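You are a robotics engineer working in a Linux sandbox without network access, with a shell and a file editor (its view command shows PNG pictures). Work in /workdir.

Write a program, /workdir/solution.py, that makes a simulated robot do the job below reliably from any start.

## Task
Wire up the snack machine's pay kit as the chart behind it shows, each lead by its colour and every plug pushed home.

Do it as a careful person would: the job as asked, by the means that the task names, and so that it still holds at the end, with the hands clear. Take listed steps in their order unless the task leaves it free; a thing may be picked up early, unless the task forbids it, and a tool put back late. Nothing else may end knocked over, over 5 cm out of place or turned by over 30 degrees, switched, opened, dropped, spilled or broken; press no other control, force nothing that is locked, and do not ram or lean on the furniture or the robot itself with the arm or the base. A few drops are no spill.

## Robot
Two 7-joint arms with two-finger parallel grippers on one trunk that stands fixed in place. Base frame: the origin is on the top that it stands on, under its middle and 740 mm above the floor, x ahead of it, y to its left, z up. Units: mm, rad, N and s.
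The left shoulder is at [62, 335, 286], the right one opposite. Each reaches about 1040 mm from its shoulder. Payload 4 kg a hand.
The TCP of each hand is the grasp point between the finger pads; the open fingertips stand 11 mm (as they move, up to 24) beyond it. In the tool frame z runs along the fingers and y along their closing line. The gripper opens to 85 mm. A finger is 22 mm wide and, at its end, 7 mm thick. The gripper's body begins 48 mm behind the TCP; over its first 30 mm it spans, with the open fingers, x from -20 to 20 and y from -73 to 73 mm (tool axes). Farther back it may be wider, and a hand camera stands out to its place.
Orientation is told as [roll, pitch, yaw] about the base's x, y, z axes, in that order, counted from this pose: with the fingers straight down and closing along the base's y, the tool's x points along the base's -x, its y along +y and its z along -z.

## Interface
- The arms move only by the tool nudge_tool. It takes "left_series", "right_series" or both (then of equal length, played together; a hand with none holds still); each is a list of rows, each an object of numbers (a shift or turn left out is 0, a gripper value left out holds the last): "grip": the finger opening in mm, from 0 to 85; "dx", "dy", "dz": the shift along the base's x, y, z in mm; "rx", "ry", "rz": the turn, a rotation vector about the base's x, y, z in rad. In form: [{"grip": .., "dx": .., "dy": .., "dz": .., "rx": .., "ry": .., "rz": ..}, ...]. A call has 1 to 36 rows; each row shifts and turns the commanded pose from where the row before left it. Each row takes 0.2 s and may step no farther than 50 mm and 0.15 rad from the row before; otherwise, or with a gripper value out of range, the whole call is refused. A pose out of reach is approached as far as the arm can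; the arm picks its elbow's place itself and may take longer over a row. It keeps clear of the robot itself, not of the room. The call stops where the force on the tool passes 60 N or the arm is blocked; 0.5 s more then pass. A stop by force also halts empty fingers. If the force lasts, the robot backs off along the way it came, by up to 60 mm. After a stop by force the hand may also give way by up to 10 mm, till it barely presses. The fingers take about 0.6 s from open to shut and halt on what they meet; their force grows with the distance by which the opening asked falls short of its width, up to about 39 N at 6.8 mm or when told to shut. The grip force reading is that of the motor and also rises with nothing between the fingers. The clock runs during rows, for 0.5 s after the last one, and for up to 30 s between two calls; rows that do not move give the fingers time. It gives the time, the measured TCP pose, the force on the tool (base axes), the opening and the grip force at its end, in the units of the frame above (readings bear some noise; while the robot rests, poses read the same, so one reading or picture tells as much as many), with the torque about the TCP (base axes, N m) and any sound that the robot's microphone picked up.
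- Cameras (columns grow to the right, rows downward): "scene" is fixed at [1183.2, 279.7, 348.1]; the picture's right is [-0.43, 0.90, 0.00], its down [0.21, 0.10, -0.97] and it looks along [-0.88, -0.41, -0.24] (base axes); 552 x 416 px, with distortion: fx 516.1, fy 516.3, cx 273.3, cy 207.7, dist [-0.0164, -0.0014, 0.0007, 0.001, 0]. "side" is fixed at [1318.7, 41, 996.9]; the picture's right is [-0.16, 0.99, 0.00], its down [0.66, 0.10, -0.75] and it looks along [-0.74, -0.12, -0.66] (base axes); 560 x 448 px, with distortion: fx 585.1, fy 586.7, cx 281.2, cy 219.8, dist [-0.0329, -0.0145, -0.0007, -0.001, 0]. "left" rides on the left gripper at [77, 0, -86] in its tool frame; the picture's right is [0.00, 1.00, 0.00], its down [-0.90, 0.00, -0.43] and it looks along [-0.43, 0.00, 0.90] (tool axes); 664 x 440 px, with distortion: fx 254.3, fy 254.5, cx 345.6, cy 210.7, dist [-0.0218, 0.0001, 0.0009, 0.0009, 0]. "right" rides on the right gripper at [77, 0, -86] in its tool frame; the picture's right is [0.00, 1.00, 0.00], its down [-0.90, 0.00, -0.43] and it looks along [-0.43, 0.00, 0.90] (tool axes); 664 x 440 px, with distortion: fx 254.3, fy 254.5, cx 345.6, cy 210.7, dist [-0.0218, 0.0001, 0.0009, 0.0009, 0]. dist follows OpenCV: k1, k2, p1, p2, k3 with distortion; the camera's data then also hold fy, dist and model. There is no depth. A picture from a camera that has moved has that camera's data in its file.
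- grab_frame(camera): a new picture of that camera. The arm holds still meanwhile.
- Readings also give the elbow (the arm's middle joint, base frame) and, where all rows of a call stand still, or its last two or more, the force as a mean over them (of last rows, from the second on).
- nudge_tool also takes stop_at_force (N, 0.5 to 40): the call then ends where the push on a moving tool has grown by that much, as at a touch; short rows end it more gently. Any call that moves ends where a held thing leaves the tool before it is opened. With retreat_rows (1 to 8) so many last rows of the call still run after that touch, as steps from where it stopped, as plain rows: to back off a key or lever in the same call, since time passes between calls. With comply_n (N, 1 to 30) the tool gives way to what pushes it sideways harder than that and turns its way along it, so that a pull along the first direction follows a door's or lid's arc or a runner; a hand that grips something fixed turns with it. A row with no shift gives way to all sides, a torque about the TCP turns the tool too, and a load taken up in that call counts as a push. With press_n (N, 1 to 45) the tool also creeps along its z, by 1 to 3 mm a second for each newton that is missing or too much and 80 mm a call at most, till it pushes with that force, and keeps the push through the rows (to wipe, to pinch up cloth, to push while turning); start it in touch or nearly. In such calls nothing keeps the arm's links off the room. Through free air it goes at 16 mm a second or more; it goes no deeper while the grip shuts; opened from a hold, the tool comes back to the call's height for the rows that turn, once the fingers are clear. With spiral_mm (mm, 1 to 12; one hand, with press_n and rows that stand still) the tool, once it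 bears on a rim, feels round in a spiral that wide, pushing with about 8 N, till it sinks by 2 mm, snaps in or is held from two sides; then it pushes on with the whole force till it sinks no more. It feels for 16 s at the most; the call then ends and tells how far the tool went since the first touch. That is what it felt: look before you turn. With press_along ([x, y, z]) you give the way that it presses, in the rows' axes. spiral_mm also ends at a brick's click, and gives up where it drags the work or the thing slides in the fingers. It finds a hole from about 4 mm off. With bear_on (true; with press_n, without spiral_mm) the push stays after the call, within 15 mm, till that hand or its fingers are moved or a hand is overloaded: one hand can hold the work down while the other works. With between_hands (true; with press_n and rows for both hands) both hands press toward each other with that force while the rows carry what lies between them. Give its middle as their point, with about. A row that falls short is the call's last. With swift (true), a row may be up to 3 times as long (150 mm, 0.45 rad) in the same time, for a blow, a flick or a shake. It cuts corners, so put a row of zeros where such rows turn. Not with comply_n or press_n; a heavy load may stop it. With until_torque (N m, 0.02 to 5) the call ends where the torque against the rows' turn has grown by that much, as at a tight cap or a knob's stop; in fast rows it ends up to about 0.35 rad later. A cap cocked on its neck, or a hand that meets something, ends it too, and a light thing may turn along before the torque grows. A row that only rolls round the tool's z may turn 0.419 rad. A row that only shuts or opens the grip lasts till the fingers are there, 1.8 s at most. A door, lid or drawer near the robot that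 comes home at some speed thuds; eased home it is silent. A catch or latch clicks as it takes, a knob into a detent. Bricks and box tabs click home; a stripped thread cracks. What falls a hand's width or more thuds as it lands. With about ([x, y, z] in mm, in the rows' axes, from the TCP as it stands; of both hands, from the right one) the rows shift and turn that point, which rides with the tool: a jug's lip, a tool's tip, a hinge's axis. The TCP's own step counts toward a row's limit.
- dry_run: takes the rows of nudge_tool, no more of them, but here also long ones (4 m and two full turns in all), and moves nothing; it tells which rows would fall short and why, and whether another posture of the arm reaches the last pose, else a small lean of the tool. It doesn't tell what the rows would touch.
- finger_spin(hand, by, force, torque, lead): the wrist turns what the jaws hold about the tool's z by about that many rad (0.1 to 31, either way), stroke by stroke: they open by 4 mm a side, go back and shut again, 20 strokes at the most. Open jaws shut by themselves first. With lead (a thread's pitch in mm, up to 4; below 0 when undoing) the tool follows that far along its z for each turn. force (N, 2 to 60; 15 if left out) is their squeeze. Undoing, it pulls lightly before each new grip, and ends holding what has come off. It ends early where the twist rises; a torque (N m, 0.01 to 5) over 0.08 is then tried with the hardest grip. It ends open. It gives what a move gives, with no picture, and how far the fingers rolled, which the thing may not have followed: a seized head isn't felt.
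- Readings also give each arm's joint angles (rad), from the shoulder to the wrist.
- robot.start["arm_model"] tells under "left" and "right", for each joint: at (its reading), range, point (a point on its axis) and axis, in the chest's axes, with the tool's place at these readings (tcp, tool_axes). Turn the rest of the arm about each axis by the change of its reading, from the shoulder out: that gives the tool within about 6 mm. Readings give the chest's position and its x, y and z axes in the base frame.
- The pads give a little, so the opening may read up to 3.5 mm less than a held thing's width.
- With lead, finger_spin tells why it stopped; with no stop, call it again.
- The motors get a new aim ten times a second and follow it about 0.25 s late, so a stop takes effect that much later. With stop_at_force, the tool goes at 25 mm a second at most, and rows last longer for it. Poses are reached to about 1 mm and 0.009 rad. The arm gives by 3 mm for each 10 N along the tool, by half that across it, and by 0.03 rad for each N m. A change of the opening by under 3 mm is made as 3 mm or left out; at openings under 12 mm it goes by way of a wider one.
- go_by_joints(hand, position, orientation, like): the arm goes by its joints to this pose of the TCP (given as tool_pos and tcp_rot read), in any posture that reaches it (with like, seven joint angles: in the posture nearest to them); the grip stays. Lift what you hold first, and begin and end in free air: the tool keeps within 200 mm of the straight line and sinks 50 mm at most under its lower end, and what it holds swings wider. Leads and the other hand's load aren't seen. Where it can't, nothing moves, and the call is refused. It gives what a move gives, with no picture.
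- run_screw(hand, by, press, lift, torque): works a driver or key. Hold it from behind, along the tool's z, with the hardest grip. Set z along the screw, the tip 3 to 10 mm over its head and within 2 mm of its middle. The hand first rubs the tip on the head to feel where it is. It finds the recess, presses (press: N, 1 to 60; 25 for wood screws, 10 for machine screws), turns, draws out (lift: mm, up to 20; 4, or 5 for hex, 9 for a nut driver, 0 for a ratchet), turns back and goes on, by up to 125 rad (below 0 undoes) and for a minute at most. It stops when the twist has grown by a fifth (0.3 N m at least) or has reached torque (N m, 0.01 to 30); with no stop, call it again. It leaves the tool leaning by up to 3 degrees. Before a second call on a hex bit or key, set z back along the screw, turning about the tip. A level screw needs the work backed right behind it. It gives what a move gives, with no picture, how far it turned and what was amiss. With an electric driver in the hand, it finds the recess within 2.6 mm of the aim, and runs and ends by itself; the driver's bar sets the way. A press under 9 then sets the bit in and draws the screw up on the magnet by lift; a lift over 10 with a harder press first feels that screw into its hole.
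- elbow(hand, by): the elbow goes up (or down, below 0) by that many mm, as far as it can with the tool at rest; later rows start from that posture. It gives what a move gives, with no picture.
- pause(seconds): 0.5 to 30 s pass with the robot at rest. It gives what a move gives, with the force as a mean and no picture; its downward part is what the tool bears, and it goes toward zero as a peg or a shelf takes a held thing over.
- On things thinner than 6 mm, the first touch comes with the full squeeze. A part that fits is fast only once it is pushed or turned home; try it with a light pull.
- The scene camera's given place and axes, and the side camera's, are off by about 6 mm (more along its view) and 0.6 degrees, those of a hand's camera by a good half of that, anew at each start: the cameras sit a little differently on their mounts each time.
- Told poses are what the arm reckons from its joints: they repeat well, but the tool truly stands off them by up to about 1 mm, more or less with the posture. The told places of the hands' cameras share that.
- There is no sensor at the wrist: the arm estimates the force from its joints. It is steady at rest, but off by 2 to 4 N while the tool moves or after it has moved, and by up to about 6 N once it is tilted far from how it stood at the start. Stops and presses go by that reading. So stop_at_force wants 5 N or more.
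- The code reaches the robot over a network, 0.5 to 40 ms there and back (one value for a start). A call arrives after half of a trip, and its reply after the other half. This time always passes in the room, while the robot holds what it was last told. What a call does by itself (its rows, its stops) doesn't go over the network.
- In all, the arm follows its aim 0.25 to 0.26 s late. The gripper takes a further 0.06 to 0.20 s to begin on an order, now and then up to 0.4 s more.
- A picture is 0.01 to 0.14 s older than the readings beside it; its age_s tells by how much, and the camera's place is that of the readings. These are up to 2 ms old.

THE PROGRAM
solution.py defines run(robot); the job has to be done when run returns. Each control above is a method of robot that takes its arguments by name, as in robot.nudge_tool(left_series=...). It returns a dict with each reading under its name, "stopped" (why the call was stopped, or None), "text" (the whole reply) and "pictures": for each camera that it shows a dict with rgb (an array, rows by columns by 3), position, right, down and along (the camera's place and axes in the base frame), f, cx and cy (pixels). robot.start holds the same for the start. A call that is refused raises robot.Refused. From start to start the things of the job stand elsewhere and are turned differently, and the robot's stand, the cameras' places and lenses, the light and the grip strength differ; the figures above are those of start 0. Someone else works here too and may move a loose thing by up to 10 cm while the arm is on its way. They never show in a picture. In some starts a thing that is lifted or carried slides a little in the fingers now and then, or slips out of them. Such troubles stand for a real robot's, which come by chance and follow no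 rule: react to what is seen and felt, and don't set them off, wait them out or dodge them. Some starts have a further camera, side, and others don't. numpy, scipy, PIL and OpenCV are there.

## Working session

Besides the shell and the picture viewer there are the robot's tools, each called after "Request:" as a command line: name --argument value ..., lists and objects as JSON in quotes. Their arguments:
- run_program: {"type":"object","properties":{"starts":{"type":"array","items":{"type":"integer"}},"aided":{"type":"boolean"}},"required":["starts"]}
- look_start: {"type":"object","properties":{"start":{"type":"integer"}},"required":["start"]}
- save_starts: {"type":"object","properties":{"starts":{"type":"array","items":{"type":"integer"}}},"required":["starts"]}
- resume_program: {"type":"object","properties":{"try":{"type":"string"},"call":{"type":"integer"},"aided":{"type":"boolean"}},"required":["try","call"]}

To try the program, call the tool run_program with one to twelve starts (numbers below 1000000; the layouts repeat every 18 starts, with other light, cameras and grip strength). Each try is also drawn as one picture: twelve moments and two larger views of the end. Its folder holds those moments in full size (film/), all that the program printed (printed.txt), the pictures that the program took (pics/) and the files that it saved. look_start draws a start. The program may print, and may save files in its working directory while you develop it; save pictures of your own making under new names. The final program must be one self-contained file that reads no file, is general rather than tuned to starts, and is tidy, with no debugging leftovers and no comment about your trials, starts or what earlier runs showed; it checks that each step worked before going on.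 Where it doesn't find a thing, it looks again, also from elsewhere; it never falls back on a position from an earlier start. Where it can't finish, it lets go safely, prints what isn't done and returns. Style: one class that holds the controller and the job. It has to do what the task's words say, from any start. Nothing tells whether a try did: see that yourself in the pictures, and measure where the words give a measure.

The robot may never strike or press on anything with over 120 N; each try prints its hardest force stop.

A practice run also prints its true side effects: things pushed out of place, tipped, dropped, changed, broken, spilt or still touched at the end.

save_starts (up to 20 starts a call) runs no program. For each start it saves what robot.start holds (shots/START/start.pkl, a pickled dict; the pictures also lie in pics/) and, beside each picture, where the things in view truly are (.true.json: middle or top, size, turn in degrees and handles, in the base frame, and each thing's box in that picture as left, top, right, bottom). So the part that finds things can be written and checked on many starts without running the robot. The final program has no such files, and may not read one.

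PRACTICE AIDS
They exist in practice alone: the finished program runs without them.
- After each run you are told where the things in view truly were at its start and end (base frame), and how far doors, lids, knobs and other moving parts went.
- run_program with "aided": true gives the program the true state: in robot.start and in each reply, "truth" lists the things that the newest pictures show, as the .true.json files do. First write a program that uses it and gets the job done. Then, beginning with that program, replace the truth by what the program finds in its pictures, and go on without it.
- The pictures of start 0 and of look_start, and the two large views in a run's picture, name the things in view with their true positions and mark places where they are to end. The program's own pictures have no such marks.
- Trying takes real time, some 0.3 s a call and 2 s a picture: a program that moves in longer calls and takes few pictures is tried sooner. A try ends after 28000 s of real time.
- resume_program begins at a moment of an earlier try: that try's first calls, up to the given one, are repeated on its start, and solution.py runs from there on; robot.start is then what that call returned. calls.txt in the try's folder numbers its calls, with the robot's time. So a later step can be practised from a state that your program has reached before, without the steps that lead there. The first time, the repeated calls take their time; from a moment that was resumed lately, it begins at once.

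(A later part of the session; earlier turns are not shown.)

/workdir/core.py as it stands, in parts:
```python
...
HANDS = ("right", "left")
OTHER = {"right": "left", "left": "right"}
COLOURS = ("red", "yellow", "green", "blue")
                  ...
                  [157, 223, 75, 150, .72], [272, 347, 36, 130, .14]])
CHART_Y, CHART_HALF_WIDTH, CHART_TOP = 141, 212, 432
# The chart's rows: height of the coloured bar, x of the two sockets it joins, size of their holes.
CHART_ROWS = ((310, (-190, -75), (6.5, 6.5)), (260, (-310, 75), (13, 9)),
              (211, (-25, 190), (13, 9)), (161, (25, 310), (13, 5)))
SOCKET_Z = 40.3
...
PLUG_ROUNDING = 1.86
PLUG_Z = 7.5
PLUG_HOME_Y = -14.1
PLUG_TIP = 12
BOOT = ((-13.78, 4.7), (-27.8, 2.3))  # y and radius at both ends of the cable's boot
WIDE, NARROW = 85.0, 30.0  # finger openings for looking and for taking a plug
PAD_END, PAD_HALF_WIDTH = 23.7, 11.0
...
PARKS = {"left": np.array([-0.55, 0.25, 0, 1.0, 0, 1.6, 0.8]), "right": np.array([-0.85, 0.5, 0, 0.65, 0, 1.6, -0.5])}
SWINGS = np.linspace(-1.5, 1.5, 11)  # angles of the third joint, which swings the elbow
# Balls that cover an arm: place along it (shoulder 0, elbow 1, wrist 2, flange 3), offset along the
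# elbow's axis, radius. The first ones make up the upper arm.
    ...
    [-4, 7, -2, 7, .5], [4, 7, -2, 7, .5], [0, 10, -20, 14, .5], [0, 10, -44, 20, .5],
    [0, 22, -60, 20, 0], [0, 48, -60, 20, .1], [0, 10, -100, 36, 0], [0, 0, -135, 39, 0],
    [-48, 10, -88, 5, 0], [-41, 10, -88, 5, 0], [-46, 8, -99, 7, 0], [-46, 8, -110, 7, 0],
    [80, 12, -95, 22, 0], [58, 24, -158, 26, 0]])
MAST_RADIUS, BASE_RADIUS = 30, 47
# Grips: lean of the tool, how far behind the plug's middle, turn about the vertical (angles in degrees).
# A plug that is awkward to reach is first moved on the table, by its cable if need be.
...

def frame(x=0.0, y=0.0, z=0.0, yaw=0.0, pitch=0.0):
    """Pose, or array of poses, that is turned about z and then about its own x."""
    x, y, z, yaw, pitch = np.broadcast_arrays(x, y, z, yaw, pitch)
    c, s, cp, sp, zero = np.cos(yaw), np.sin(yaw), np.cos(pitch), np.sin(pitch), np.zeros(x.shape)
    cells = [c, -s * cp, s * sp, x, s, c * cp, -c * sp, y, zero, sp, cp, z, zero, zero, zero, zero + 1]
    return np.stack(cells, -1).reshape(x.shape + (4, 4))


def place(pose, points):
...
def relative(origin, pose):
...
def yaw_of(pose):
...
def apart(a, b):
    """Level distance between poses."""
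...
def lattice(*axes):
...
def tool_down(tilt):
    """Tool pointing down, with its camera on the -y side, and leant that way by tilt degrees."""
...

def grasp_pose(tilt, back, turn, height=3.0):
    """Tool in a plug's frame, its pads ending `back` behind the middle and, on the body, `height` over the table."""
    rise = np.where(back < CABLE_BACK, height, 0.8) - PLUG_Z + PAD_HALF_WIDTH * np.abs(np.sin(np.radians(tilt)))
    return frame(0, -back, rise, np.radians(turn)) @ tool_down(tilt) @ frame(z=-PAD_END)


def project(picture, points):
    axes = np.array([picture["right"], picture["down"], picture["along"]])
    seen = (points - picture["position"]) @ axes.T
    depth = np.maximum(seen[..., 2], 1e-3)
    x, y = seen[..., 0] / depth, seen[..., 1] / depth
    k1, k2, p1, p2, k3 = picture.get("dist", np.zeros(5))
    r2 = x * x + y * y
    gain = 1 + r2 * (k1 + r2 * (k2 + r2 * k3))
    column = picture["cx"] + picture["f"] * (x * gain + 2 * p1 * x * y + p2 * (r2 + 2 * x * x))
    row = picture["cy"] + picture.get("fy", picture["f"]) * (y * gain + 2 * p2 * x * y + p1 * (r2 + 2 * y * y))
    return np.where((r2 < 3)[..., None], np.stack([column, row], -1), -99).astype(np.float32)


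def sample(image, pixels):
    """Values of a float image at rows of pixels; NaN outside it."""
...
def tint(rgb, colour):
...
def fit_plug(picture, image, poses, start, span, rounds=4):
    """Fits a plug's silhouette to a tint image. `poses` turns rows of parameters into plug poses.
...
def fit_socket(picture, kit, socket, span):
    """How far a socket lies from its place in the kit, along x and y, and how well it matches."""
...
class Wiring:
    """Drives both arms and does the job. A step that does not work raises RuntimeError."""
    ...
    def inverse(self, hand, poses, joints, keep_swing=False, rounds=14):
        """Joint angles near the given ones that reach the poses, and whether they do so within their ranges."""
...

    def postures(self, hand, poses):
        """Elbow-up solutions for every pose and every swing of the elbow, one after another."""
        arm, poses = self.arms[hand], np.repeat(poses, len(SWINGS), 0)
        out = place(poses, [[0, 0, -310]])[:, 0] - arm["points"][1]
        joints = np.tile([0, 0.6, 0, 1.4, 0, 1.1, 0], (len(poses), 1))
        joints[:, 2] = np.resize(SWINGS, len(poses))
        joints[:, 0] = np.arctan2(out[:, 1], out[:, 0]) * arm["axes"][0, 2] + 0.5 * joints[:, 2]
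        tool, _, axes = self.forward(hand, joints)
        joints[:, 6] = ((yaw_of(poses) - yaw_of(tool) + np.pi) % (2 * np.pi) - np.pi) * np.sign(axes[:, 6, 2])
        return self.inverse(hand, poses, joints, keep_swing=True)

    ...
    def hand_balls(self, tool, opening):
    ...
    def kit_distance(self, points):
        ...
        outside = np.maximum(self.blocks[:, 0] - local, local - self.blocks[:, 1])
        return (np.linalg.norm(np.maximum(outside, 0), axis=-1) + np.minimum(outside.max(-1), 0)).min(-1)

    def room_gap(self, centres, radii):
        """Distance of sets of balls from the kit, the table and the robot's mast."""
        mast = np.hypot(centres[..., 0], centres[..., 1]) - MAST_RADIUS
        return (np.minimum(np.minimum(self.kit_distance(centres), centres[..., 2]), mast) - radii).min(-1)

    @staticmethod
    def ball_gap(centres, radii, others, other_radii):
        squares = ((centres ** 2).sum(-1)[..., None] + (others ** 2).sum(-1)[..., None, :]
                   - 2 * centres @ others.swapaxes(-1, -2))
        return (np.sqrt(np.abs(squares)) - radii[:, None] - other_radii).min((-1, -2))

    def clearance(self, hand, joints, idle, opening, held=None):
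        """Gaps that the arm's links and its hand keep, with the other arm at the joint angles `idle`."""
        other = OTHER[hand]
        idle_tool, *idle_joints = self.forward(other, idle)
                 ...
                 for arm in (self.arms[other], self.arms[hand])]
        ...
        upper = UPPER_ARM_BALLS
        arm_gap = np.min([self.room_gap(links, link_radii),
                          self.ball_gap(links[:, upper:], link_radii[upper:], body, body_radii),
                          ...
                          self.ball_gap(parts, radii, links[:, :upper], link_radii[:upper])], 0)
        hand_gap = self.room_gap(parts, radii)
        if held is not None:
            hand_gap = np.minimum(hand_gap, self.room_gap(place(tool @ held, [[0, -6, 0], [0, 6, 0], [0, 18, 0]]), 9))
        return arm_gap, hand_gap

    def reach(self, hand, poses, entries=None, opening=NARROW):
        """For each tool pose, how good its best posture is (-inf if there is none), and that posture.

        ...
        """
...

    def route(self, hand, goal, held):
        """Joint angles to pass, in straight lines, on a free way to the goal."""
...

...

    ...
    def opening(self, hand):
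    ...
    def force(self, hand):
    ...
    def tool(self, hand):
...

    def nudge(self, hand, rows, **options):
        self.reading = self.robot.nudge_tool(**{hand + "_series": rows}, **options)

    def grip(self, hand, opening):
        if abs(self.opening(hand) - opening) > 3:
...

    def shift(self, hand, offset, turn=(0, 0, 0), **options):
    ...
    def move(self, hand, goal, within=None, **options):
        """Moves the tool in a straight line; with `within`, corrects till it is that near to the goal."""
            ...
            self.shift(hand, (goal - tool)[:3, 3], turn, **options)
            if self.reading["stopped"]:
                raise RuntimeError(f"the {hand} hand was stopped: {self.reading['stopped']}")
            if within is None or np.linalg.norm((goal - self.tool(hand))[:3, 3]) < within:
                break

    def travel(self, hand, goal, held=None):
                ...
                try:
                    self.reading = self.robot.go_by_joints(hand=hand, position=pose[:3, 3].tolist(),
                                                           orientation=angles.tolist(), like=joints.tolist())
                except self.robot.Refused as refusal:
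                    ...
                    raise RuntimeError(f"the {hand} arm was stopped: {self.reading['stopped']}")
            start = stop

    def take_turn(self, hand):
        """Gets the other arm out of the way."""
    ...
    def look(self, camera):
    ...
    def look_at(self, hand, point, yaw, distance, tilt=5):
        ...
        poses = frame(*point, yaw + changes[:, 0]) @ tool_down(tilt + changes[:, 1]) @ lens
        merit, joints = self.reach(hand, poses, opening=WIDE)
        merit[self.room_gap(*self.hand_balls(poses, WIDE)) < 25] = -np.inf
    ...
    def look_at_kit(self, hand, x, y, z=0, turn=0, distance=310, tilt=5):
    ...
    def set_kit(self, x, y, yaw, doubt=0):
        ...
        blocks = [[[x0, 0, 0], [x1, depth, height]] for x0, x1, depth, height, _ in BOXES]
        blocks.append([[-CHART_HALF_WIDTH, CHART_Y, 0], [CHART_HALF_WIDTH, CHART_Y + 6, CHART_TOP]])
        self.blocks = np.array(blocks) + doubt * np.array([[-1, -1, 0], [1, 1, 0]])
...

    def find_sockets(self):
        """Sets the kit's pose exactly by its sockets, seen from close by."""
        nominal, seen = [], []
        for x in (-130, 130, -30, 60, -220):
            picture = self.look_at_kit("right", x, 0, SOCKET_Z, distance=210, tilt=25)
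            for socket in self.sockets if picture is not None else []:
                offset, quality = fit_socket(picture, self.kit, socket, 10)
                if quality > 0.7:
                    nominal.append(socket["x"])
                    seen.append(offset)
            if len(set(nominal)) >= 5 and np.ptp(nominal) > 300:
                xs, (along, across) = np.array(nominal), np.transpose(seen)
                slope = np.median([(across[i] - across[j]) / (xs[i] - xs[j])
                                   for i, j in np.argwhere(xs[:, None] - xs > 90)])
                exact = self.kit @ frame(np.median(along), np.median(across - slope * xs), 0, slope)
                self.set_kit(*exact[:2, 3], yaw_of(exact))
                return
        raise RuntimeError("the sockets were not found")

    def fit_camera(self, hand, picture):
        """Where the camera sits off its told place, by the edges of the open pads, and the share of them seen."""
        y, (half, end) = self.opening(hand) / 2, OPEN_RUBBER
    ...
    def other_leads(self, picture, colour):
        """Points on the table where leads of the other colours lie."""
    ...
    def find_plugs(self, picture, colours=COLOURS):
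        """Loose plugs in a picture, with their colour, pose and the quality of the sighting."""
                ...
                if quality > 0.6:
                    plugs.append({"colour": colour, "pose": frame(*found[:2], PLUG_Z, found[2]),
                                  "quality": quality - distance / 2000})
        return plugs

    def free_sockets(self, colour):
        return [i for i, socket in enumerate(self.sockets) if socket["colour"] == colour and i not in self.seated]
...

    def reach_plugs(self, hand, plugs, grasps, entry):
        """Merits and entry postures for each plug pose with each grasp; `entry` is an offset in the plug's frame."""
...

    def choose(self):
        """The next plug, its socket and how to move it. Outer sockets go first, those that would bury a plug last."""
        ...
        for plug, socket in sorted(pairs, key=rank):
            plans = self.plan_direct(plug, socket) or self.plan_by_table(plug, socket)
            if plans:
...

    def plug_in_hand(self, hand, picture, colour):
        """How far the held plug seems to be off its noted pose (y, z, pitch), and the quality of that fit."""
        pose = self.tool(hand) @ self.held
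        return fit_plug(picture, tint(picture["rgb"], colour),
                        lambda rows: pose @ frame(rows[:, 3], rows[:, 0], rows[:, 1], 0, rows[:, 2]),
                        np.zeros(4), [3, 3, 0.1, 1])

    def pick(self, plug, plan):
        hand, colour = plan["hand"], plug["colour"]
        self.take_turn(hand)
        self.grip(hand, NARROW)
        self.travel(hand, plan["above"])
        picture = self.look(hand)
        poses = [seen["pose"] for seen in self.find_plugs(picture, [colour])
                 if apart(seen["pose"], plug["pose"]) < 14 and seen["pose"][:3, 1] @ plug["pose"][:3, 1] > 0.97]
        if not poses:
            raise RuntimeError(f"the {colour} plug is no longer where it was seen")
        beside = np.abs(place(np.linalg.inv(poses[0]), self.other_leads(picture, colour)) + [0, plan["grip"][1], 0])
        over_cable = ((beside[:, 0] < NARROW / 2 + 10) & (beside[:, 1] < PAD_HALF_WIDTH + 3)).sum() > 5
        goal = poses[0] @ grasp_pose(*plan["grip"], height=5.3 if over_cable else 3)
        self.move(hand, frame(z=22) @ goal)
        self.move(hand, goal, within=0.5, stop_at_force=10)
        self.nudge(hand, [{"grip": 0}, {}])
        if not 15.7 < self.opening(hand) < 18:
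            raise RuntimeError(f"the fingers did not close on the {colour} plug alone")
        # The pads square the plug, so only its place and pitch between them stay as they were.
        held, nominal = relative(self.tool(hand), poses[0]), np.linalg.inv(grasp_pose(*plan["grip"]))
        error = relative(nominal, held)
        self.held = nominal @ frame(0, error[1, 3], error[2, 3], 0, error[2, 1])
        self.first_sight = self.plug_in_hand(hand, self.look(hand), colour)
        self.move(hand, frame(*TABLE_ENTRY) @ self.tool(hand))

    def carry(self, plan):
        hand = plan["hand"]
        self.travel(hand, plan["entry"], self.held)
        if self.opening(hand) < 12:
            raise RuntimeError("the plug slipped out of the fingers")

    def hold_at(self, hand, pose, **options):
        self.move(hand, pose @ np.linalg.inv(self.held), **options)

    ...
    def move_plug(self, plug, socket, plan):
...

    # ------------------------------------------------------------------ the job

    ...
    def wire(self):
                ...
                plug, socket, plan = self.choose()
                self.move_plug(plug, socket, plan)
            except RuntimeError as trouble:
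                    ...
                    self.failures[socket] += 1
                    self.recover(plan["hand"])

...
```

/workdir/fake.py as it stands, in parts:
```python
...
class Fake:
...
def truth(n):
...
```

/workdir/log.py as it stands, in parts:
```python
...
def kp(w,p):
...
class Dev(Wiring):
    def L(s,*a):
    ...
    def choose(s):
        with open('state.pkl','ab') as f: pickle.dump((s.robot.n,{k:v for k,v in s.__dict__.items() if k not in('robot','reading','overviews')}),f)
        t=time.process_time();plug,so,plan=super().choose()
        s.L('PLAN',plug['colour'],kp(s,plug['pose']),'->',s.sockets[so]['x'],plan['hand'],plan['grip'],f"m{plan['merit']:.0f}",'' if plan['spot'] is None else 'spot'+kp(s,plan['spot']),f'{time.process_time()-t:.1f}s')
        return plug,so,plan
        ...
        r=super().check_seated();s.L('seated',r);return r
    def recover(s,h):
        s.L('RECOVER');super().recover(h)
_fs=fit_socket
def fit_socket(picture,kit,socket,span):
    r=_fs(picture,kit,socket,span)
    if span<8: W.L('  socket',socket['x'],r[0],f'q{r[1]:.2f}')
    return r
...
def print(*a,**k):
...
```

View /workdir/v/a.png

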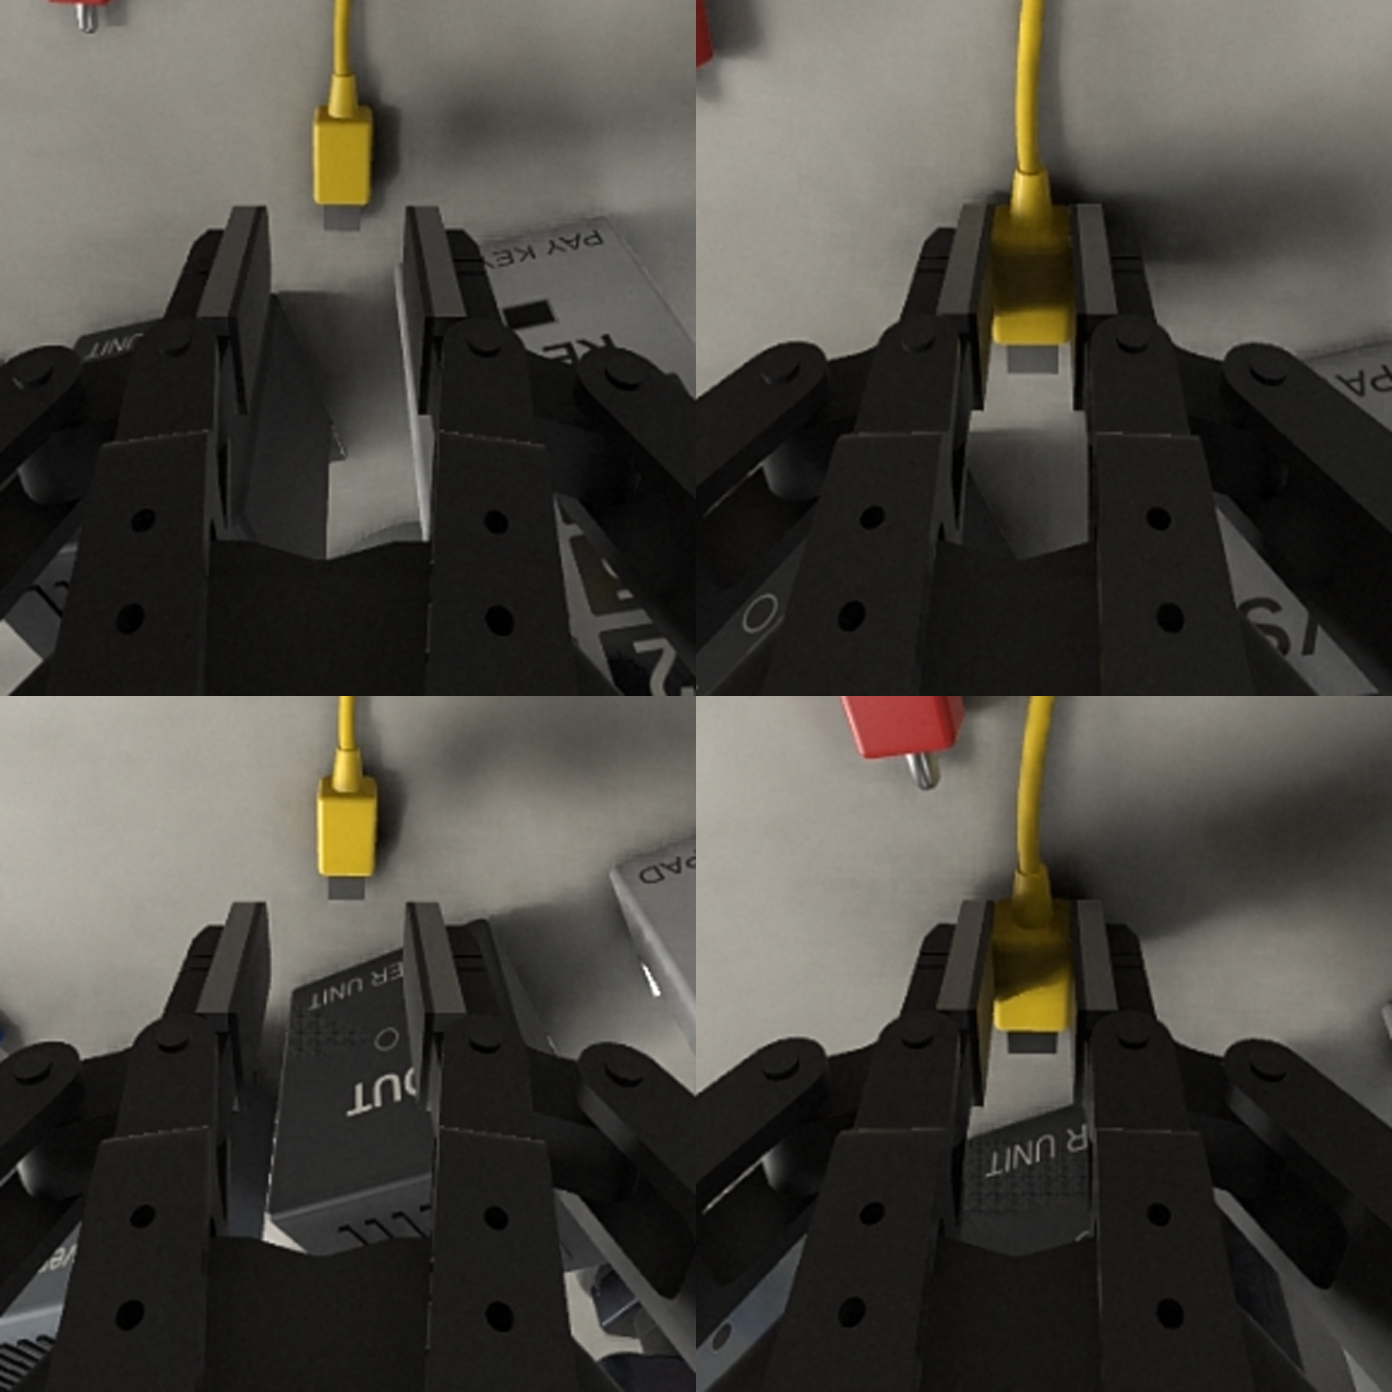

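```bash
cd /workdir
python3 - <<'EOF'
s=open('core.py').read()
def sub(a,b,new):
    global s
    i=s.index(a);j=s.index(b,i);s=s[:i]+new+s[j:]
def rep(a,b):
    global s
    assert s.count(a)==1,(a,s.count(a));s=s.replace(a,b)
rep("CHART_Y, CHART_HALF_WIDTH, CHART_TOP = 141, 212, 432","CHART_Y, CHART_BACK, CHART_HALF_WIDTH, CHART_TOP = 141, 149, 212, 432")
rep("CHART_Y + 6, CHART_TOP","CHART_BACK, CHART_TOP")
sub("SWINGS = ","# Balls that cover an arm","# The third joint swings the elbow; its angle is sought in these ever finer steps.\nSWINGS = np.linspace(-1.5, 1.5, 11), np.linspace(-0.2, 0.2, 5), np.linspace(-0.06, 0.06, 5)\n")
rep("""    [0, 22, -60, 20, 0], [0, 48, -60, 20, .1], [0, 10, -100, 36, 0], [0, 0, -135, 39, 0],
""","""    [0, 22, -60, 20, 0], [0, 48, -60, 20, .1], [-12, 15, -74, 8, 0], [-24, 7, -96.5, 12.5, 0], [-16, 22, -96, 13, 0],
    [4, 18, -95, 28, 0], [0, 0, -115, 38, 0], [0, 0, -138, 39, 0],
""")
sub("# Grips: lean","def frame(",'''# Grips: lean of the tool and its turn about the vertical (degrees), how far the pads end behind the
# plug's middle and how high over the table.
PLUGGING_GRIPS = np.array([(3, 0, 8, 6), (5, 0, 6, 5.8), (7, 0, 4, 5.4), (10, 0, 8, 5), (13, 0, 8, 4.5),
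                           (13, 0, 4, 4.5), (16, 0, 4, 3.8), (20, 0, 4, 3)])
MOVING_GRIPS = np.array([(tilt, turn, back, 3) for tilt in range(-50, 60, 10) for turn in (0, 180) for back in (-2, 4, 9)])
CABLE_GRIPS = np.array([(tilt, turn, 0, 0.8) for tilt in range(-45, 50, 15) for turn in (-30, 0, 30, 150, 180, 210)])
# Where a plug comes from on its way to the table or a socket, and from where a socket is sighted.
TABLE_ENTRY, SOCKET_ENTRY, SIGHTING = (0, 0, 60), (0, -28, 22), (0, -24, 6)


''')
sub("def grasp_pose(","def project(",'''def grasp_pose(tilt, turn, back, height):
    """The tool's pose in the frame of a plug that lies on the table."""
    rise = height - PLUG_Z + PAD_HALF_WIDTH * np.abs(np.sin(np.radians(tilt)))
    return frame(0, -back, rise, np.radians(turn)) @ tool_down(tilt) @ frame(z=-PAD_END)


''')
sub("    def postures(","        out = place(",'''    def postures(self, hand, poses, swings):
        """Elbow-up joint angles that reach the poses with the given swings, and whether they do."""
        arm = self.arms[hand]
''')
rep("np.resize(SWINGS, len(poses))","swings")
sub("    def room_gap(","    @staticmethod",'''    def room_gap(self, centres, radii):
        """Distance of sets of balls from the kit and the robot's mast."""
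        mast = np.hypot(centres[..., 0], centres[..., 1]) - MAST_RADIUS
        return (np.minimum(self.kit_distance(centres), mast) - radii).min(-1)

    @staticmethod
    def table_gap(centres, radii):
        return (centres[..., 2] - radii).min(-1)

''')
rep("arm_gap = np.min([self.room_gap(links, link_radii),","arm_gap = np.min([self.room_gap(links, link_radii), self.table_gap(links, link_radii),")
rep("hand_gap = self.room_gap(parts, radii)\n","hand_gap = np.minimum(self.room_gap(parts, radii), self.table_gap(parts, radii))\n")
sub("    def reach(self","    def route(",'''    def reach(self, hand, stages, opening=NARROW):
        """How much room the arm has on each of several ways of its tool, and its best posture at their ends.

        `stages` holds the ways' first poses, their second poses and so on. Where there is too little room it is -inf.
        """
        balls = self.hand_balls(np.array(stages), opening)
        hand_gap = self.room_gap(*balls).min(0)
        wrist = np.linalg.norm(place(stages[0], [[0, 0, -310]])[:, 0] - self.arms[hand]["points"][1], axis=1)
        merit = np.where((wrist < 740) & (hand_gap > 1.5) & (self.table_gap(*balls).min(0) > 0.5), 0, -np.inf)
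        swing, best = np.zeros(len(merit)), np.zeros((len(merit), 7))
        for steps in SWINGS:
            ways = np.flatnonzero(merit > -30)
            if not len(ways):
                break
            rows, swings = np.repeat(ways, len(steps)), (swing[ways, None] + steps).ravel()
            joints, reached = self.postures(hand, stages[0][rows], swings)
            room = 40
            for stage in stages:
                joints, still = self.inverse(hand, stage[rows], joints, rounds=4)
                gap, _ = self.clearance(hand, joints, PARKS[OTHER[hand]], opening)
                reached &= still
                room = np.minimum(room, np.minimum(gap, 50 * joints[:, 3] - 6))
            room = np.where(reached, room, -np.inf)
            chosen = (room - 2 * np.abs(swings)).reshape(len(ways), -1).argmax(1) + len(steps) * np.arange(len(ways))
            merit[ways], swing[ways], best[ways] = room[chosen], swings[chosen], joints[chosen]
        return np.where(merit > 4, np.minimum(merit, 4 * hand_gap) - 3 * np.abs(swing), -np.inf), best

''')
rep("merit, joints = self.reach(hand, poses, opening=WIDE)","merit, joints = self.reach(hand, [poses], WIDE)")
sub("    def reach_plugs(","    def choose(",'''    def reach_plugs(self, hand, plugs, grips, *offsets):
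        """Merits and entry postures for each plug pose with each grip; the way out passes the offsets."""
        stages = [(plugs[:, None] @ frame(*offset) @ grasp_pose(*grips.T)).reshape(-1, 4, 4)
                  for offset in ((0, 0, 0),) + offsets]
        merit, joints = self.reach(hand, stages)
        return merit.reshape(len(plugs), -1), joints.reshape(len(plugs), -1, 7)

    def reach_table(self, hand, plugs, grips):
        return self.reach_plugs(hand, plugs, grips, np.divide(TABLE_ENTRY, 2), TABLE_ENTRY)

    def reach_socket(self, hand, socket):
        merit, joints = self.reach_plugs(hand, self.home(socket)[None], PLUGGING_GRIPS, SIGHTING, SOCKET_ENTRY)
        return merit[0], joints[0]

    def meets_plug(self, tools, spared=None):
        """Whether fingers that come down to these tool poses meet a plug other than the spared one."""
        others = [other["pose"] for other in self.loose if other is not spared] + [self.home(i) for i in self.seated]
        balls = place(np.array(others + [frame()]), [[0, -20, 0], [0, -7, 0], [0, 7, 0]]).reshape(-1, 3)
        return np.any([self.ball_gap(*self.hand_balls(frame(z=rise) @ tools, NARROW), balls, 10) < 0
                       for rise in np.linspace(0, TABLE_ENTRY[2], 5)], 0)

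    def reach_loose(self, hand, plug, grips):
        merit, joints = self.reach_table(hand, plug["pose"][None], grips)
        return np.where(self.meets_plug(plug["pose"] @ grasp_pose(*grips.T), plug), -np.inf, merit[0]), joints[0]

    def lead_distance(self, poses, colour):
        """How far the poses are from the leads of other colours."""
        leads = np.concatenate([self.other_leads(picture, colour)[::3] for picture in self.overviews] + [[[0, 0, 0]]])
        return cKDTree(leads).query(poses[:, :3, 3])[0]

    def plan_direct(self, plug, socket):
        """Plans that take the plug from where it lies into the socket."""
        plans = []
        for hand in HANDS:
            (take, above), (put, entries) = self.reach_loose(hand, plug, PLUGGING_GRIPS), self.reach_socket(hand, socket)
            merit = np.minimum(take, put) - 0.3 * np.abs(PLUGGING_GRIPS[:, 0] - 17) - 10 * (hand == "left")
            plans += [{"act": self.plug_in, "merit": merit[i], "hand": hand, "grip": PLUGGING_GRIPS[i],
                       "above": above[i], "entry": entries[i]} for i in np.flatnonzero(np.isfinite(merit))]
        return plans

    def plan_by_table(self, plug, socket):
        """Plans that lay the plug on a clear spot from where it can go into the socket, or nearer to such a spot."""
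        spots = self.kit @ frame(*lattice(np.arange(-330, 331, 30), [-48, -65, -90, -120, -160]).T, PLUG_Z)
        onward = np.full(len(spots), -np.inf)
        for hand in HANDS:
            grips = PLUGGING_GRIPS[np.isfinite(self.reach_socket(hand, socket)[0])]
            if len(grips):
                onward = np.maximum(onward, self.reach_table(hand, spots, grips[[0, -1]])[0].max(1))
        good = np.isfinite(onward)
        if not good.any():
            return []
        cost = np.where(good, -np.minimum(onward, 20) * 2, 60 + apart(spots[:, None], spots[good]).min(1) / 2)
        cost += (apart(spots, plug["pose"]) + apart(spots, self.home(socket))) / 10
        cost += 2 * np.maximum(0, 35 - self.lead_distance(spots, plug["colour"]))
        others = [other["pose"] for other in self.loose if other is not plug] + [self.home(i) for i in self.seated]
        clear = (apart(spots[:, None], np.array(others)).min(1) > 50) & (apart(spots, plug["pose"]) > 25)
        spots, cost = spots[clear], cost[clear]
        plans = []
        for hand in HANDS:
            take, above = self.reach_loose(hand, plug, MOVING_GRIPS)
            take = np.minimum(take, 20) - np.abs(MOVING_GRIPS - [5, 0, 4, 3]) @ [0.5, 0.1, 1, 0]
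            best = [i for i in np.argsort(-take)[:4] if np.isfinite(take[i])]
            if best:
                put, entries = self.reach_table(hand, spots, MOVING_GRIPS[best])
                merit = take[best] + np.minimum(put, 15) - cost[:, None]
                plans += [{"act": self.relocate, "merit": merit[i, j], "hand": hand, "grip": MOVING_GRIPS[best[j]],
                           "above": above[best[j]], "entry": entries[i, j], "spot": spots[i]}
                          for i, j in np.argwhere(np.isfinite(merit))]
        return plans

    def plan_pull(self, plug, socket):
        """Plans that draw a plug which no hand can take out into the open by its cable."""
        holds = self.trace_cable(plug)[1::2]
        if not len(holds):
            return []
        at, grip, bearing = lattice(range(len(holds)), range(len(CABLE_GRIPS)), np.radians([-70, -35, 0, 35, 70])).T
        at, grip = at.astype(int), grip.astype(int)
        tools = holds[at] @ grasp_pose(*CABLE_GRIPS[grip].T)
        pulls = -PULL * (holds[at] @ frame(yaw=bearing))[:, :3, 1]
        # The plug trails behind the place that is held.
        ends, length = holds[at, :3, 3] + pulls, apart(holds[at], plug["pose"])[:, None]
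        slack = plug["pose"][:3, 3] - ends
        trailed = ends + slack * np.minimum(1, length / np.linalg.norm(slack, axis=1, keepdims=True))
        middle = place(self.kit, [[0, -130, PLUG_Z]])
        cost = np.linalg.norm(trailed - middle, axis=1) + np.abs(CABLE_GRIPS[grip, 0]) / 3
        cost += 3 * np.maximum(0, 30 - self.lead_distance(holds, plug["colour"]))[at]
        cost[self.meets_plug(tools) | (place(np.linalg.inv(self.kit), ends)[:, 1] < -290)] = np.inf
        plans = []
        for hand in HANDS:
            takes = self.reach_table(hand, holds, CABLE_GRIPS)[0][at, grip]
            best = [i for i in np.argsort(cost - takes)[:60] if np.isfinite(cost[i] - takes[i])]
            if best:
                drawn = frame(*pulls[best].T) @ tools[best]
                stages = [frame(*TABLE_ENTRY) @ drawn, drawn, (drawn + tools[best]) / 2, tools[best]]
                merit, above = self.reach(hand, stages + [frame(*TABLE_ENTRY) @ tools[best]])
                plans += [{"act": self.pull, "merit": min(merit[j], 15) - cost[i], "hand": hand, "above": above[j],
                           "tool": tools[i], "pull": pulls[i]} for j, i in enumerate(best) if np.isfinite(merit[j])]
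        return plans

''')
rep("plans = self.plan_direct(plug, socket) or self.plan_by_table(plug, socket)","plans = self.plan_direct(plug, socket) or self.plan_by_table(plug, socket) or self.plan_pull(plug, socket)")
rep("# Where a plug comes from","PULL = 70  # how far a cable is drawn at a time\n# Where a plug comes from")
rep("""                    plugs.append({"colour": colour, "pose": frame(*found[:2], PLUG_Z, found[2]),
""","""                    plugs.append({"colour": colour, "pose": frame(*found[:2], PLUG_Z, found[2]), "picture": picture,
""")
rep("    def free_sockets(",'''    def trace_cable(self, plug):
        """Poses, like those of a plug, every 12 mm along its cable as far as that shows."""
        picture, pose, poses = plug["picture"], plug["pose"] @ frame(y=BOOT[1][0]), []
        image, bends = tint(picture["rgb"], plug["colour"]), frame(yaw=np.linspace(-0.6, 0.6, 25))
        for _ in range(16):
            ahead = place(pose @ bends, lattice([0], -np.arange(4, 22, 2), [CABLE_Z - PLUG_Z]))
            strength = np.nan_to_num(sample(image, project(picture, ahead))).clip(0).mean(1)
            if strength.max() < 10:
                break
            pose = pose @ bends[strength.argmax()] @ frame(y=-12)
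            poses.append(pose)
        return np.array(poses)

    def free_sockets(''')
rep("PLUG_Z = 7.5\n","PLUG_Z, CABLE_Z = 7.5, 3\n")
sub("    def nudge(","    def grip(",'''    def command(self, control, **arguments):
        try:
            self.reading = control(**arguments)
        except self.robot.Refused as refusal:
            raise RuntimeError(f"a move was refused: {refusal}") from None

    def expect_free(self, hand):
        if self.reading["stopped"] or "leant on" in self.reading["text"]:
            raise RuntimeError(f"the {hand} arm met something: {self.reading['stopped'] or 'with a link'}")

    def nudge(self, hand, rows, **options):
        self.command(self.robot.nudge_tool, **{hand + "_series": rows}, **options)

''')
rep('''            if self.reading["stopped"]:
                raise RuntimeError(f"the {hand} hand was stopped: {self.reading['stopped']}")
''','''            self.expect_free(hand)
''')
sub("                try:\n                    self.reading = self.robot.go_by","            start = stop",'''                self.command(self.robot.go_by_joints, hand=hand, position=pose[:3, 3].tolist(),
                             orientation=angles.tolist(), like=joints.tolist())
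                self.expect_free(hand)
''')
sub("    def find_sockets(","    def fit_camera(",'''    def find_sockets(self):
        """Sets the kit's pose exactly by its sockets, each seen from close by and from straight before it."""
        nominal, seen = [], []
        for hand, x, tilt in (("right", 0, 25), ("right", -160, 25), ("left", 310, 10), ("left", 190, 10),
                              ("right", 130, 25), ("right", -260, 25)):
            picture = self.look_at_kit(hand, x, 0, SOCKET_Z, distance=210, tilt=tilt)
            for socket in self.sockets if picture is not None else []:
                offset, quality = fit_socket(picture, self.kit, socket, 12)
                if quality > 0.7 and abs(socket["x"] - x) < 90:
                    nominal.append(socket["x"])
                    seen.append(offset)
            if len(set(nominal)) >= 4 and np.ptp(nominal) > 350:
                xs, (along, across) = np.array(nominal), np.transpose(seen)
                slope = np.median([(across[i] - across[j]) / (xs[i] - xs[j])
                                   for i, j in np.argwhere(xs[:, None] - xs > 200)])
                exact = self.kit @ frame(np.median(along), np.median(across - slope * xs), 0, slope)
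                self.set_kit(*exact[:2, 3], yaw_of(exact))
                return
        raise RuntimeError("the sockets were not found")

''')
sub("    def plug_in_hand(","    # ------------------------------------------------------------------ the job",'''    def plug_in_hand(self, hand, picture, colour):
        """How far the held plug seems to be off its noted pose (along it, in pitch), and the quality of that fit."""
        pose = self.tool(hand) @ self.held
        return fit_plug(picture, tint(picture["rgb"], colour),
                        lambda rows: pose @ frame(rows[:, 2], rows[:, 0], 0, 0, rows[:, 1]), np.zeros(3), [4, 0.15, 1])

    def approach(self, plan):
        self.take_turn(plan["hand"])
        self.grip(plan["hand"], NARROW)
        self.travel(plan["hand"], plan["above"])

    def close_on(self, hand, goal, least, most):
        """Lowers the tool to the goal and shuts the fingers on something of the given width."""
        self.move(hand, frame(z=30) @ goal, stop_at_force=12)
        self.move(hand, goal, within=0.5, stop_at_force=10)
        self.nudge(hand, [{"grip": 0}, {}])
        if not least < self.opening(hand) < most:
            raise RuntimeError(f"the fingers closed to {self.opening(hand)} mm, not on what they were meant to")

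    def pick(self, plug, plan):
        hand, colour, grip = plan["hand"], plug["colour"], plan["grip"].copy()
        self.approach(plan)
        picture = self.look(hand)
        poses = [seen["pose"] for seen in self.find_plugs(picture, [colour])
                 if apart(seen["pose"], plug["pose"]) < 14 and seen["pose"][:3, 1] @ plug["pose"][:3, 1] > 0.97]
        if not poses:
            raise RuntimeError(f"the {colour} plug is no longer where it was seen")
        plug["pose"] = poses[0]
        beside = np.abs(place(np.linalg.inv(plug["pose"]), self.other_leads(picture, colour)) + [0, grip[2], 0])
        if ((beside[:, 0] < NARROW / 2 + 10) & (beside[:, 1] < PAD_HALF_WIDTH + 3)).sum() > 5:
            grip[3] = max(grip[3], 5.3)
        self.close_on(hand, plug["pose"] @ grasp_pose(*grip), 15.7, 18)
        # The pads square the plug, so only its place and pitch between them stay as they were.
        nominal = np.linalg.inv(grasp_pose(*grip))
        error = relative(nominal, relative(self.tool(hand), plug["pose"]))
        self.held = nominal @ frame(0, error[1, 3], error[2, 3], 0, error[2, 1])
        self.first_sight, _ = self.plug_in_hand(hand, self.look(hand), colour)
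        self.move(hand, frame(*TABLE_ENTRY) @ self.tool(hand))

    def carry(self, hand, goal):
        self.travel(hand, goal, self.held)
        if self.opening(hand) < 12:
            raise RuntimeError("the plug slipped out of the fingers")

    def hold_at(self, hand, pose, **options):
        self.move(hand, pose @ np.linalg.inv(self.held), **options)

    def let_go(self, hand):
        self.nudge(hand, [{"grip": NARROW}, {}])
        self.held = None
        self.shift(hand, TABLE_ENTRY)

    def lay_down(self, hand, spot):
        self.hold_at(hand, frame(z=15) @ spot)
        self.shift(hand, [0, 0, spot[2, 3] + 0.5 - (self.tool(hand) @ self.held)[2, 3]], stop_at_force=6)
        self.let_go(hand)

    def aim(self, hand, socket):
        """Sights the socket past the held plug; gives the pose that the plug will have when it is home."""
        home = self.home(socket)
        for _ in range(3):
            self.hold_at(hand, home @ frame(*SIGHTING), within=0.7)
            picture = self.look(hand)
            sight = self.plug_in_hand(hand, picture, self.sockets[socket]["colour"])
            offset, quality = fit_socket(picture, self.kit, self.sockets[socket], 5)
            if quality < 0.5:
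                break
            aimed, home = home, self.home(socket) @ frame(*offset)
            if abs(relative(aimed, home)[0, 3]) < 1.2:
                break
        return home

    def push_home(self, hand, home):
        """Presses the plug in, harder by steps and feeling round for the hole, till it snaps; tells if it did."""
        self.hold_at(hand, home @ frame(y=-PLUG_TIP - 4), within=0.3)
        inward, idle = home[:3, 1], self.force(hand)
        for options in ({"press_n": 12}, {"press_n": 12, "spiral_mm": 5}, {"press_n": 20}, {"press_n": 28}):
            self.nudge(hand, [{}] * 7, press_along=inward.tolist(), **options)
            snapped = "snap" in str(self.reading.get("heard"))
            if snapped:
                break
        for _ in range(4):
            load = (idle - self.force(hand)) @ inward
            if load < 3:
                break
            self.shift(hand, -inward * load / 2)
        return snapped

    def plug_in(self, plug, socket, plan):
        hand = plan["hand"]
        self.pick(plug, plan)
        self.carry(hand, plan["entry"])
        home = self.aim(hand, socket)
        if not self.push_home(hand, home):
            self.hold_at(hand, home @ frame(y=SIGHTING[1]))
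            raise RuntimeError(f"the {plug['colour']} plug did not go home")
        self.let_go(hand)
        self.seated.add(socket)

    def relocate(self, plug, socket, plan):
        self.pick(plug, plan)
        self.carry(plan["hand"], plan["entry"])
        self.lay_down(plan["hand"], plan["spot"])

    def pull(self, plug, socket, plan):
        hand = plan["hand"]
        self.approach(plan)
        self.close_on(hand, plan["tool"], 1, 12)
        self.shift(hand, [0, 0, 5])
        self.shift(hand, plan["pull"], stop_at_force=10)
        self.let_go(hand)

    def recover(self, plug, plan):
        """Lays a plug that is still held back where it was, opens the hand and lifts it clear."""
        hand = plan["hand"]
        if self.held is not None and self.opening(hand) > 12:
            self.shift(hand, [0, 0, 15])
            self.travel(hand, plan["above"], self.held)
            self.lay_down(hand, plug["pose"])
        elif self.tool(hand)[2, 3] < 75 or self.held is not None:
            self.let_go(hand)

''')
rep("                self.move_plug(plug, socket, plan)",'                plan["act"](plug, socket, plan)')
rep('self.recover(plan["hand"])','self.recover(plug, plan)')
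open('core.py','w').write(s)

s=open('log.py').read()
s=s.replace("""plan['hand'],plan['grip'],f"m{plan['merit']:.0f}",'' if plan['spot'] is None else 'spot'+kp(s,plan['spot'])""","""plan['act'].__name__,plan['hand'],plan.get('grip'),f"m{plan['merit']:.0f}",'spot'+kp(s,plan['spot']) if 'spot' in plan else 'at'+kp(s,plan['tool'])+str(plan['pull']@s.kit[:3,:3]) if 'pull' in plan else ''""")
s=s.replace("def recover(s,h):\n        s.L('RECOVER');super().recover(h)","""def recover(s,*a):
        s.L('RECOVER');super().recover(*a)
    def travel(s,h,goal,held=None):
        n=s.robot.n;super().travel(h,goal,held)
        if s.robot.n>n and np.abs(s.joints(h)-goal).max()>0.03: s.L('  travel off',h,s.joints(h)-goal)""")
s=s.replace("{k:v for k,v in s.__dict__.items() if k not in('robot','reading','overviews')}","{k:v for k,v in s.__dict__.items() if k not in('robot','reading','overviews','loose')}")
s=s.replace("if span<8: W.L('  socket',socket['x'],r[0],f'q{r[1]:.2f}')","if span<8 or r[1]>.7: W.L('  socket',socket['x'],r[0],f'q{r[1]:.2f}')")
open('log.py','w').write(s)
EOF
cat > plantest.py <<'EOF'
from fake import *
import time,sys
kits=pickle.load(open('kits2.pkl','rb'))
rng=np.random.default_rng(1)
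for s in map(int,sys.argv[1:]) if sys.argv[1:] else range(18):
    w=Wiring(Fake(s))
    w.set_kit(*kits[s]);w.sockets=[{"x":x,"hole":h,"colour":c} for (_,xs,h),c in zip(CHART_ROWS,COLOURS) for x in xs]
    w.loose=[dict(colour=c,pose=frame(x,y,7.5,np.radians(a))) for c,x,y,a in truth(s)]
    w.trace_cable=lambda plug:plug['pose']@frame(y=-28-12*np.arange(1,14))
    o=[];t=time.time();K=lambda p:relative(w.kit,p)[:2,3].round().astype(int).tolist()
    for k in range(18):
        if len(w.seated)==8:break
        try: plug,so,plan=w.choose()
        except RuntimeError as e: o.append('STUCK '+str([(p['colour'],K(p['pose'])) for p in w.loose]));break
        h=plan['hand'];w.reading[OTHER[h]+'_joint angles']=PARKS[OTHER[h]];w.reading[h+'_joint angles']=PARKS[h];w.reading[h+'_gripper_width']=30
        r='';act=plan['act'].__name__
        try:
            r+=str(len(w.route(h,plan['above'],None)));w.reading[h+'_joint angles']=plan['above'];w.reading[h+'_gripper_width']=17
            if act!='pull': r+=str(len(w.route(h,plan['entry'],np.linalg.inv(grasp_pose(*plan['grip'])))))
        except RuntimeError: r+='NOROUTE'
        x=f"{w.sockets[so]['x']}{h[0].upper()}"+(f"t{plan['grip'][0]:.0f}{'f'*int(plan['grip'][1]>0)}" if 'grip' in plan else '')+(f"m{plan['merit']:.0f}" if act=='plug_in' else '')+('' if r=='11' else '/'+r)
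        if act=='plug_in':
            w.seated.add(so);w.loose=[p for p in w.loose if p is not plug]
            if h=='right' and r=='11':continue
        elif act=='relocate': x=f"[{x} {K(plug['pose'])}>{K(plan['spot'])}]";plug['pose']=plan['spot']@frame(*rng.normal(size=2)*4,0,rng.normal()*.2)
        else:
            hold=place(plan['tool'],[[0,0,23.7]])[0];hold[2]=7.5;e=hold+plan['pull'];d=plug['pose'][:3,3]-e;L=np.linalg.norm(plug['pose'][:3,3]-hold);old=K(plug['pose'])
            plug['pose']=frame(*(e+d*L/np.linalg.norm(d)),np.arctan2(d[1],d[0])-np.pi/2);x=f"[PULL {x} {old}>{K(plug['pose'])} L{L:.0f}]"
        o.append(x)
    print(s,*o,f'{time.time()-t:.0f}s',flush=True)
EOF
export OMP_NUM_THREADS=1; (python3 plantest.py 0 1 2 3 4 5 6 7 8 > v/p1.txt 2>&1 &  python3 plantest.py 9 10 11 12 13 14 15 16 17 > v/p2.txt 2>&1; wait); cat v/p1.txt v/p2.txt
```

```text
0 -310Lt3m-6/1NOROUTE 310Lt13m26/21 [-190Lt-10 [-220, -128]>[-210, -90]] 13s
1 [-310Rt50 [-349, -94]>[-240, -48]] 310Lt13m26 -310Lt5m-1 [-190Lt-10 [-281, -94]>[-210, -48]] -190Lt3m11 20s
2 -310Lt3m-13/NOROUTE 310Lt3m-5/12 -190Lt3m4 3s
3 310Lt7m12/12 [PULL -190L/1 [-272, -32]>[-243, -71] L52] [-310Rt10 [-193, -141]>[-180, -65]] -310Lt5m-4 -75Rt13m39/12 21s
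4 [-310Rt20 [-301, -196]>[-180, -65]] 310Lt7m12/12 -310Lt3m2/1NOROUTE -190Lt3m-7 9s
5 310Lt5m-1/22 [190Lt-10 [213, -150]>[90, -48]] 190Lt13m-1/21 -75Rt13m39/12 [-25Rt-10 [78, -189]>[60, -160]] 18s
6 [PULL 310L/1 [298, -46]>[281, -91] L52] [310Lt-10/12 [281, -91]>[120, -65]] [190Lt-10 [249, -92]>[60, -48]] [190Lt-10 [113, -126]>[-30, -48]] 310Lt3m-1/21 190Lt13m-3/21 21s
7 [310Lt-20 [294, -145]>[180, -90]] [310Lt0 [188, -94]>[180, -65]] -25Lt3m4 310Lt3m3/21 [PULL 190L/1 [232, -40]>[217, -86] L52] [190Lt0 [217, -86]>[120, -48]] 190Lt10m-6/21 23s
8 [310Lt-10 [275, -99]>[120, -65]] [190Lt-10 [155, -108]>[60, -48]] 310Lt3m1/21 190Lt13m-2 75Lt3m15/21 13s
9 [-310Rt50 [-335, -61]>[-240, -48]] 310Lt3m-7/13 -310Lt3m1 -75Rt13m39/12 8s
10 [-310Rt30 [-315, -144]>[-210, -48]] -310Lt5m-3 310Lt7m12/12 [PULL -190L/1 [-253, 1]>[-229, -41] L52] 19s
11 [PULL -310R/1 [-336, -31]>[-313, -73] L52] 310Lt7m12/13 -190Lt3m-7 [-310Rt40 [-313, -73]>[-240, -48]] -310Lt3m1 190Rt20m12/12 18s
12 [-310Rt30 [-322, -159]>[-210, -48]] 310Lt13m27 190Lt16m8/22 -310Lt3m-2/1NOROUTE -190Lt3m-4 10s
13 [-310Rt40 [-310, -96]>[-240, -48]] -310Lt3m-1 310Lt13m25 [-190Lt-10 [-201, -125]>[-210, -90]] -190Rt20m31/12 75Rt13m39/12 20s
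14 [-310Rt30 [-286, -121]>[-210, -65]] -310Lt5m-10 310Lt10m26 -190Lt3m23/12 10s
15 -310Rt20m34/12 [310Lt-10 [297, -114]>[240, -65]] 310Lt3m1/21 [190Lt-40/2NOROUTE [225, -187]>[-180, -160]] [190Lt0 [111, -108]>[90, -48]] 190Lt13m-1/21 24s
16 [310Lt-20/2NOROUTE [330, -120]>[0, -90]] 310Lt3m-7 [190Lt-10 [225, -129]>[60, -48]] [190Lt0 [90, -96]>[120, -48]] 190Lt10m-5/21 -25Lt5m21/21 24s
17 [310Lt-10 [310, -70]>[180, -90]] -25Lt3m13 310Lt3m-9 [190Lt-10/12 [242, -95]>[120, -48]] 190Lt10m-6/21 12s
```

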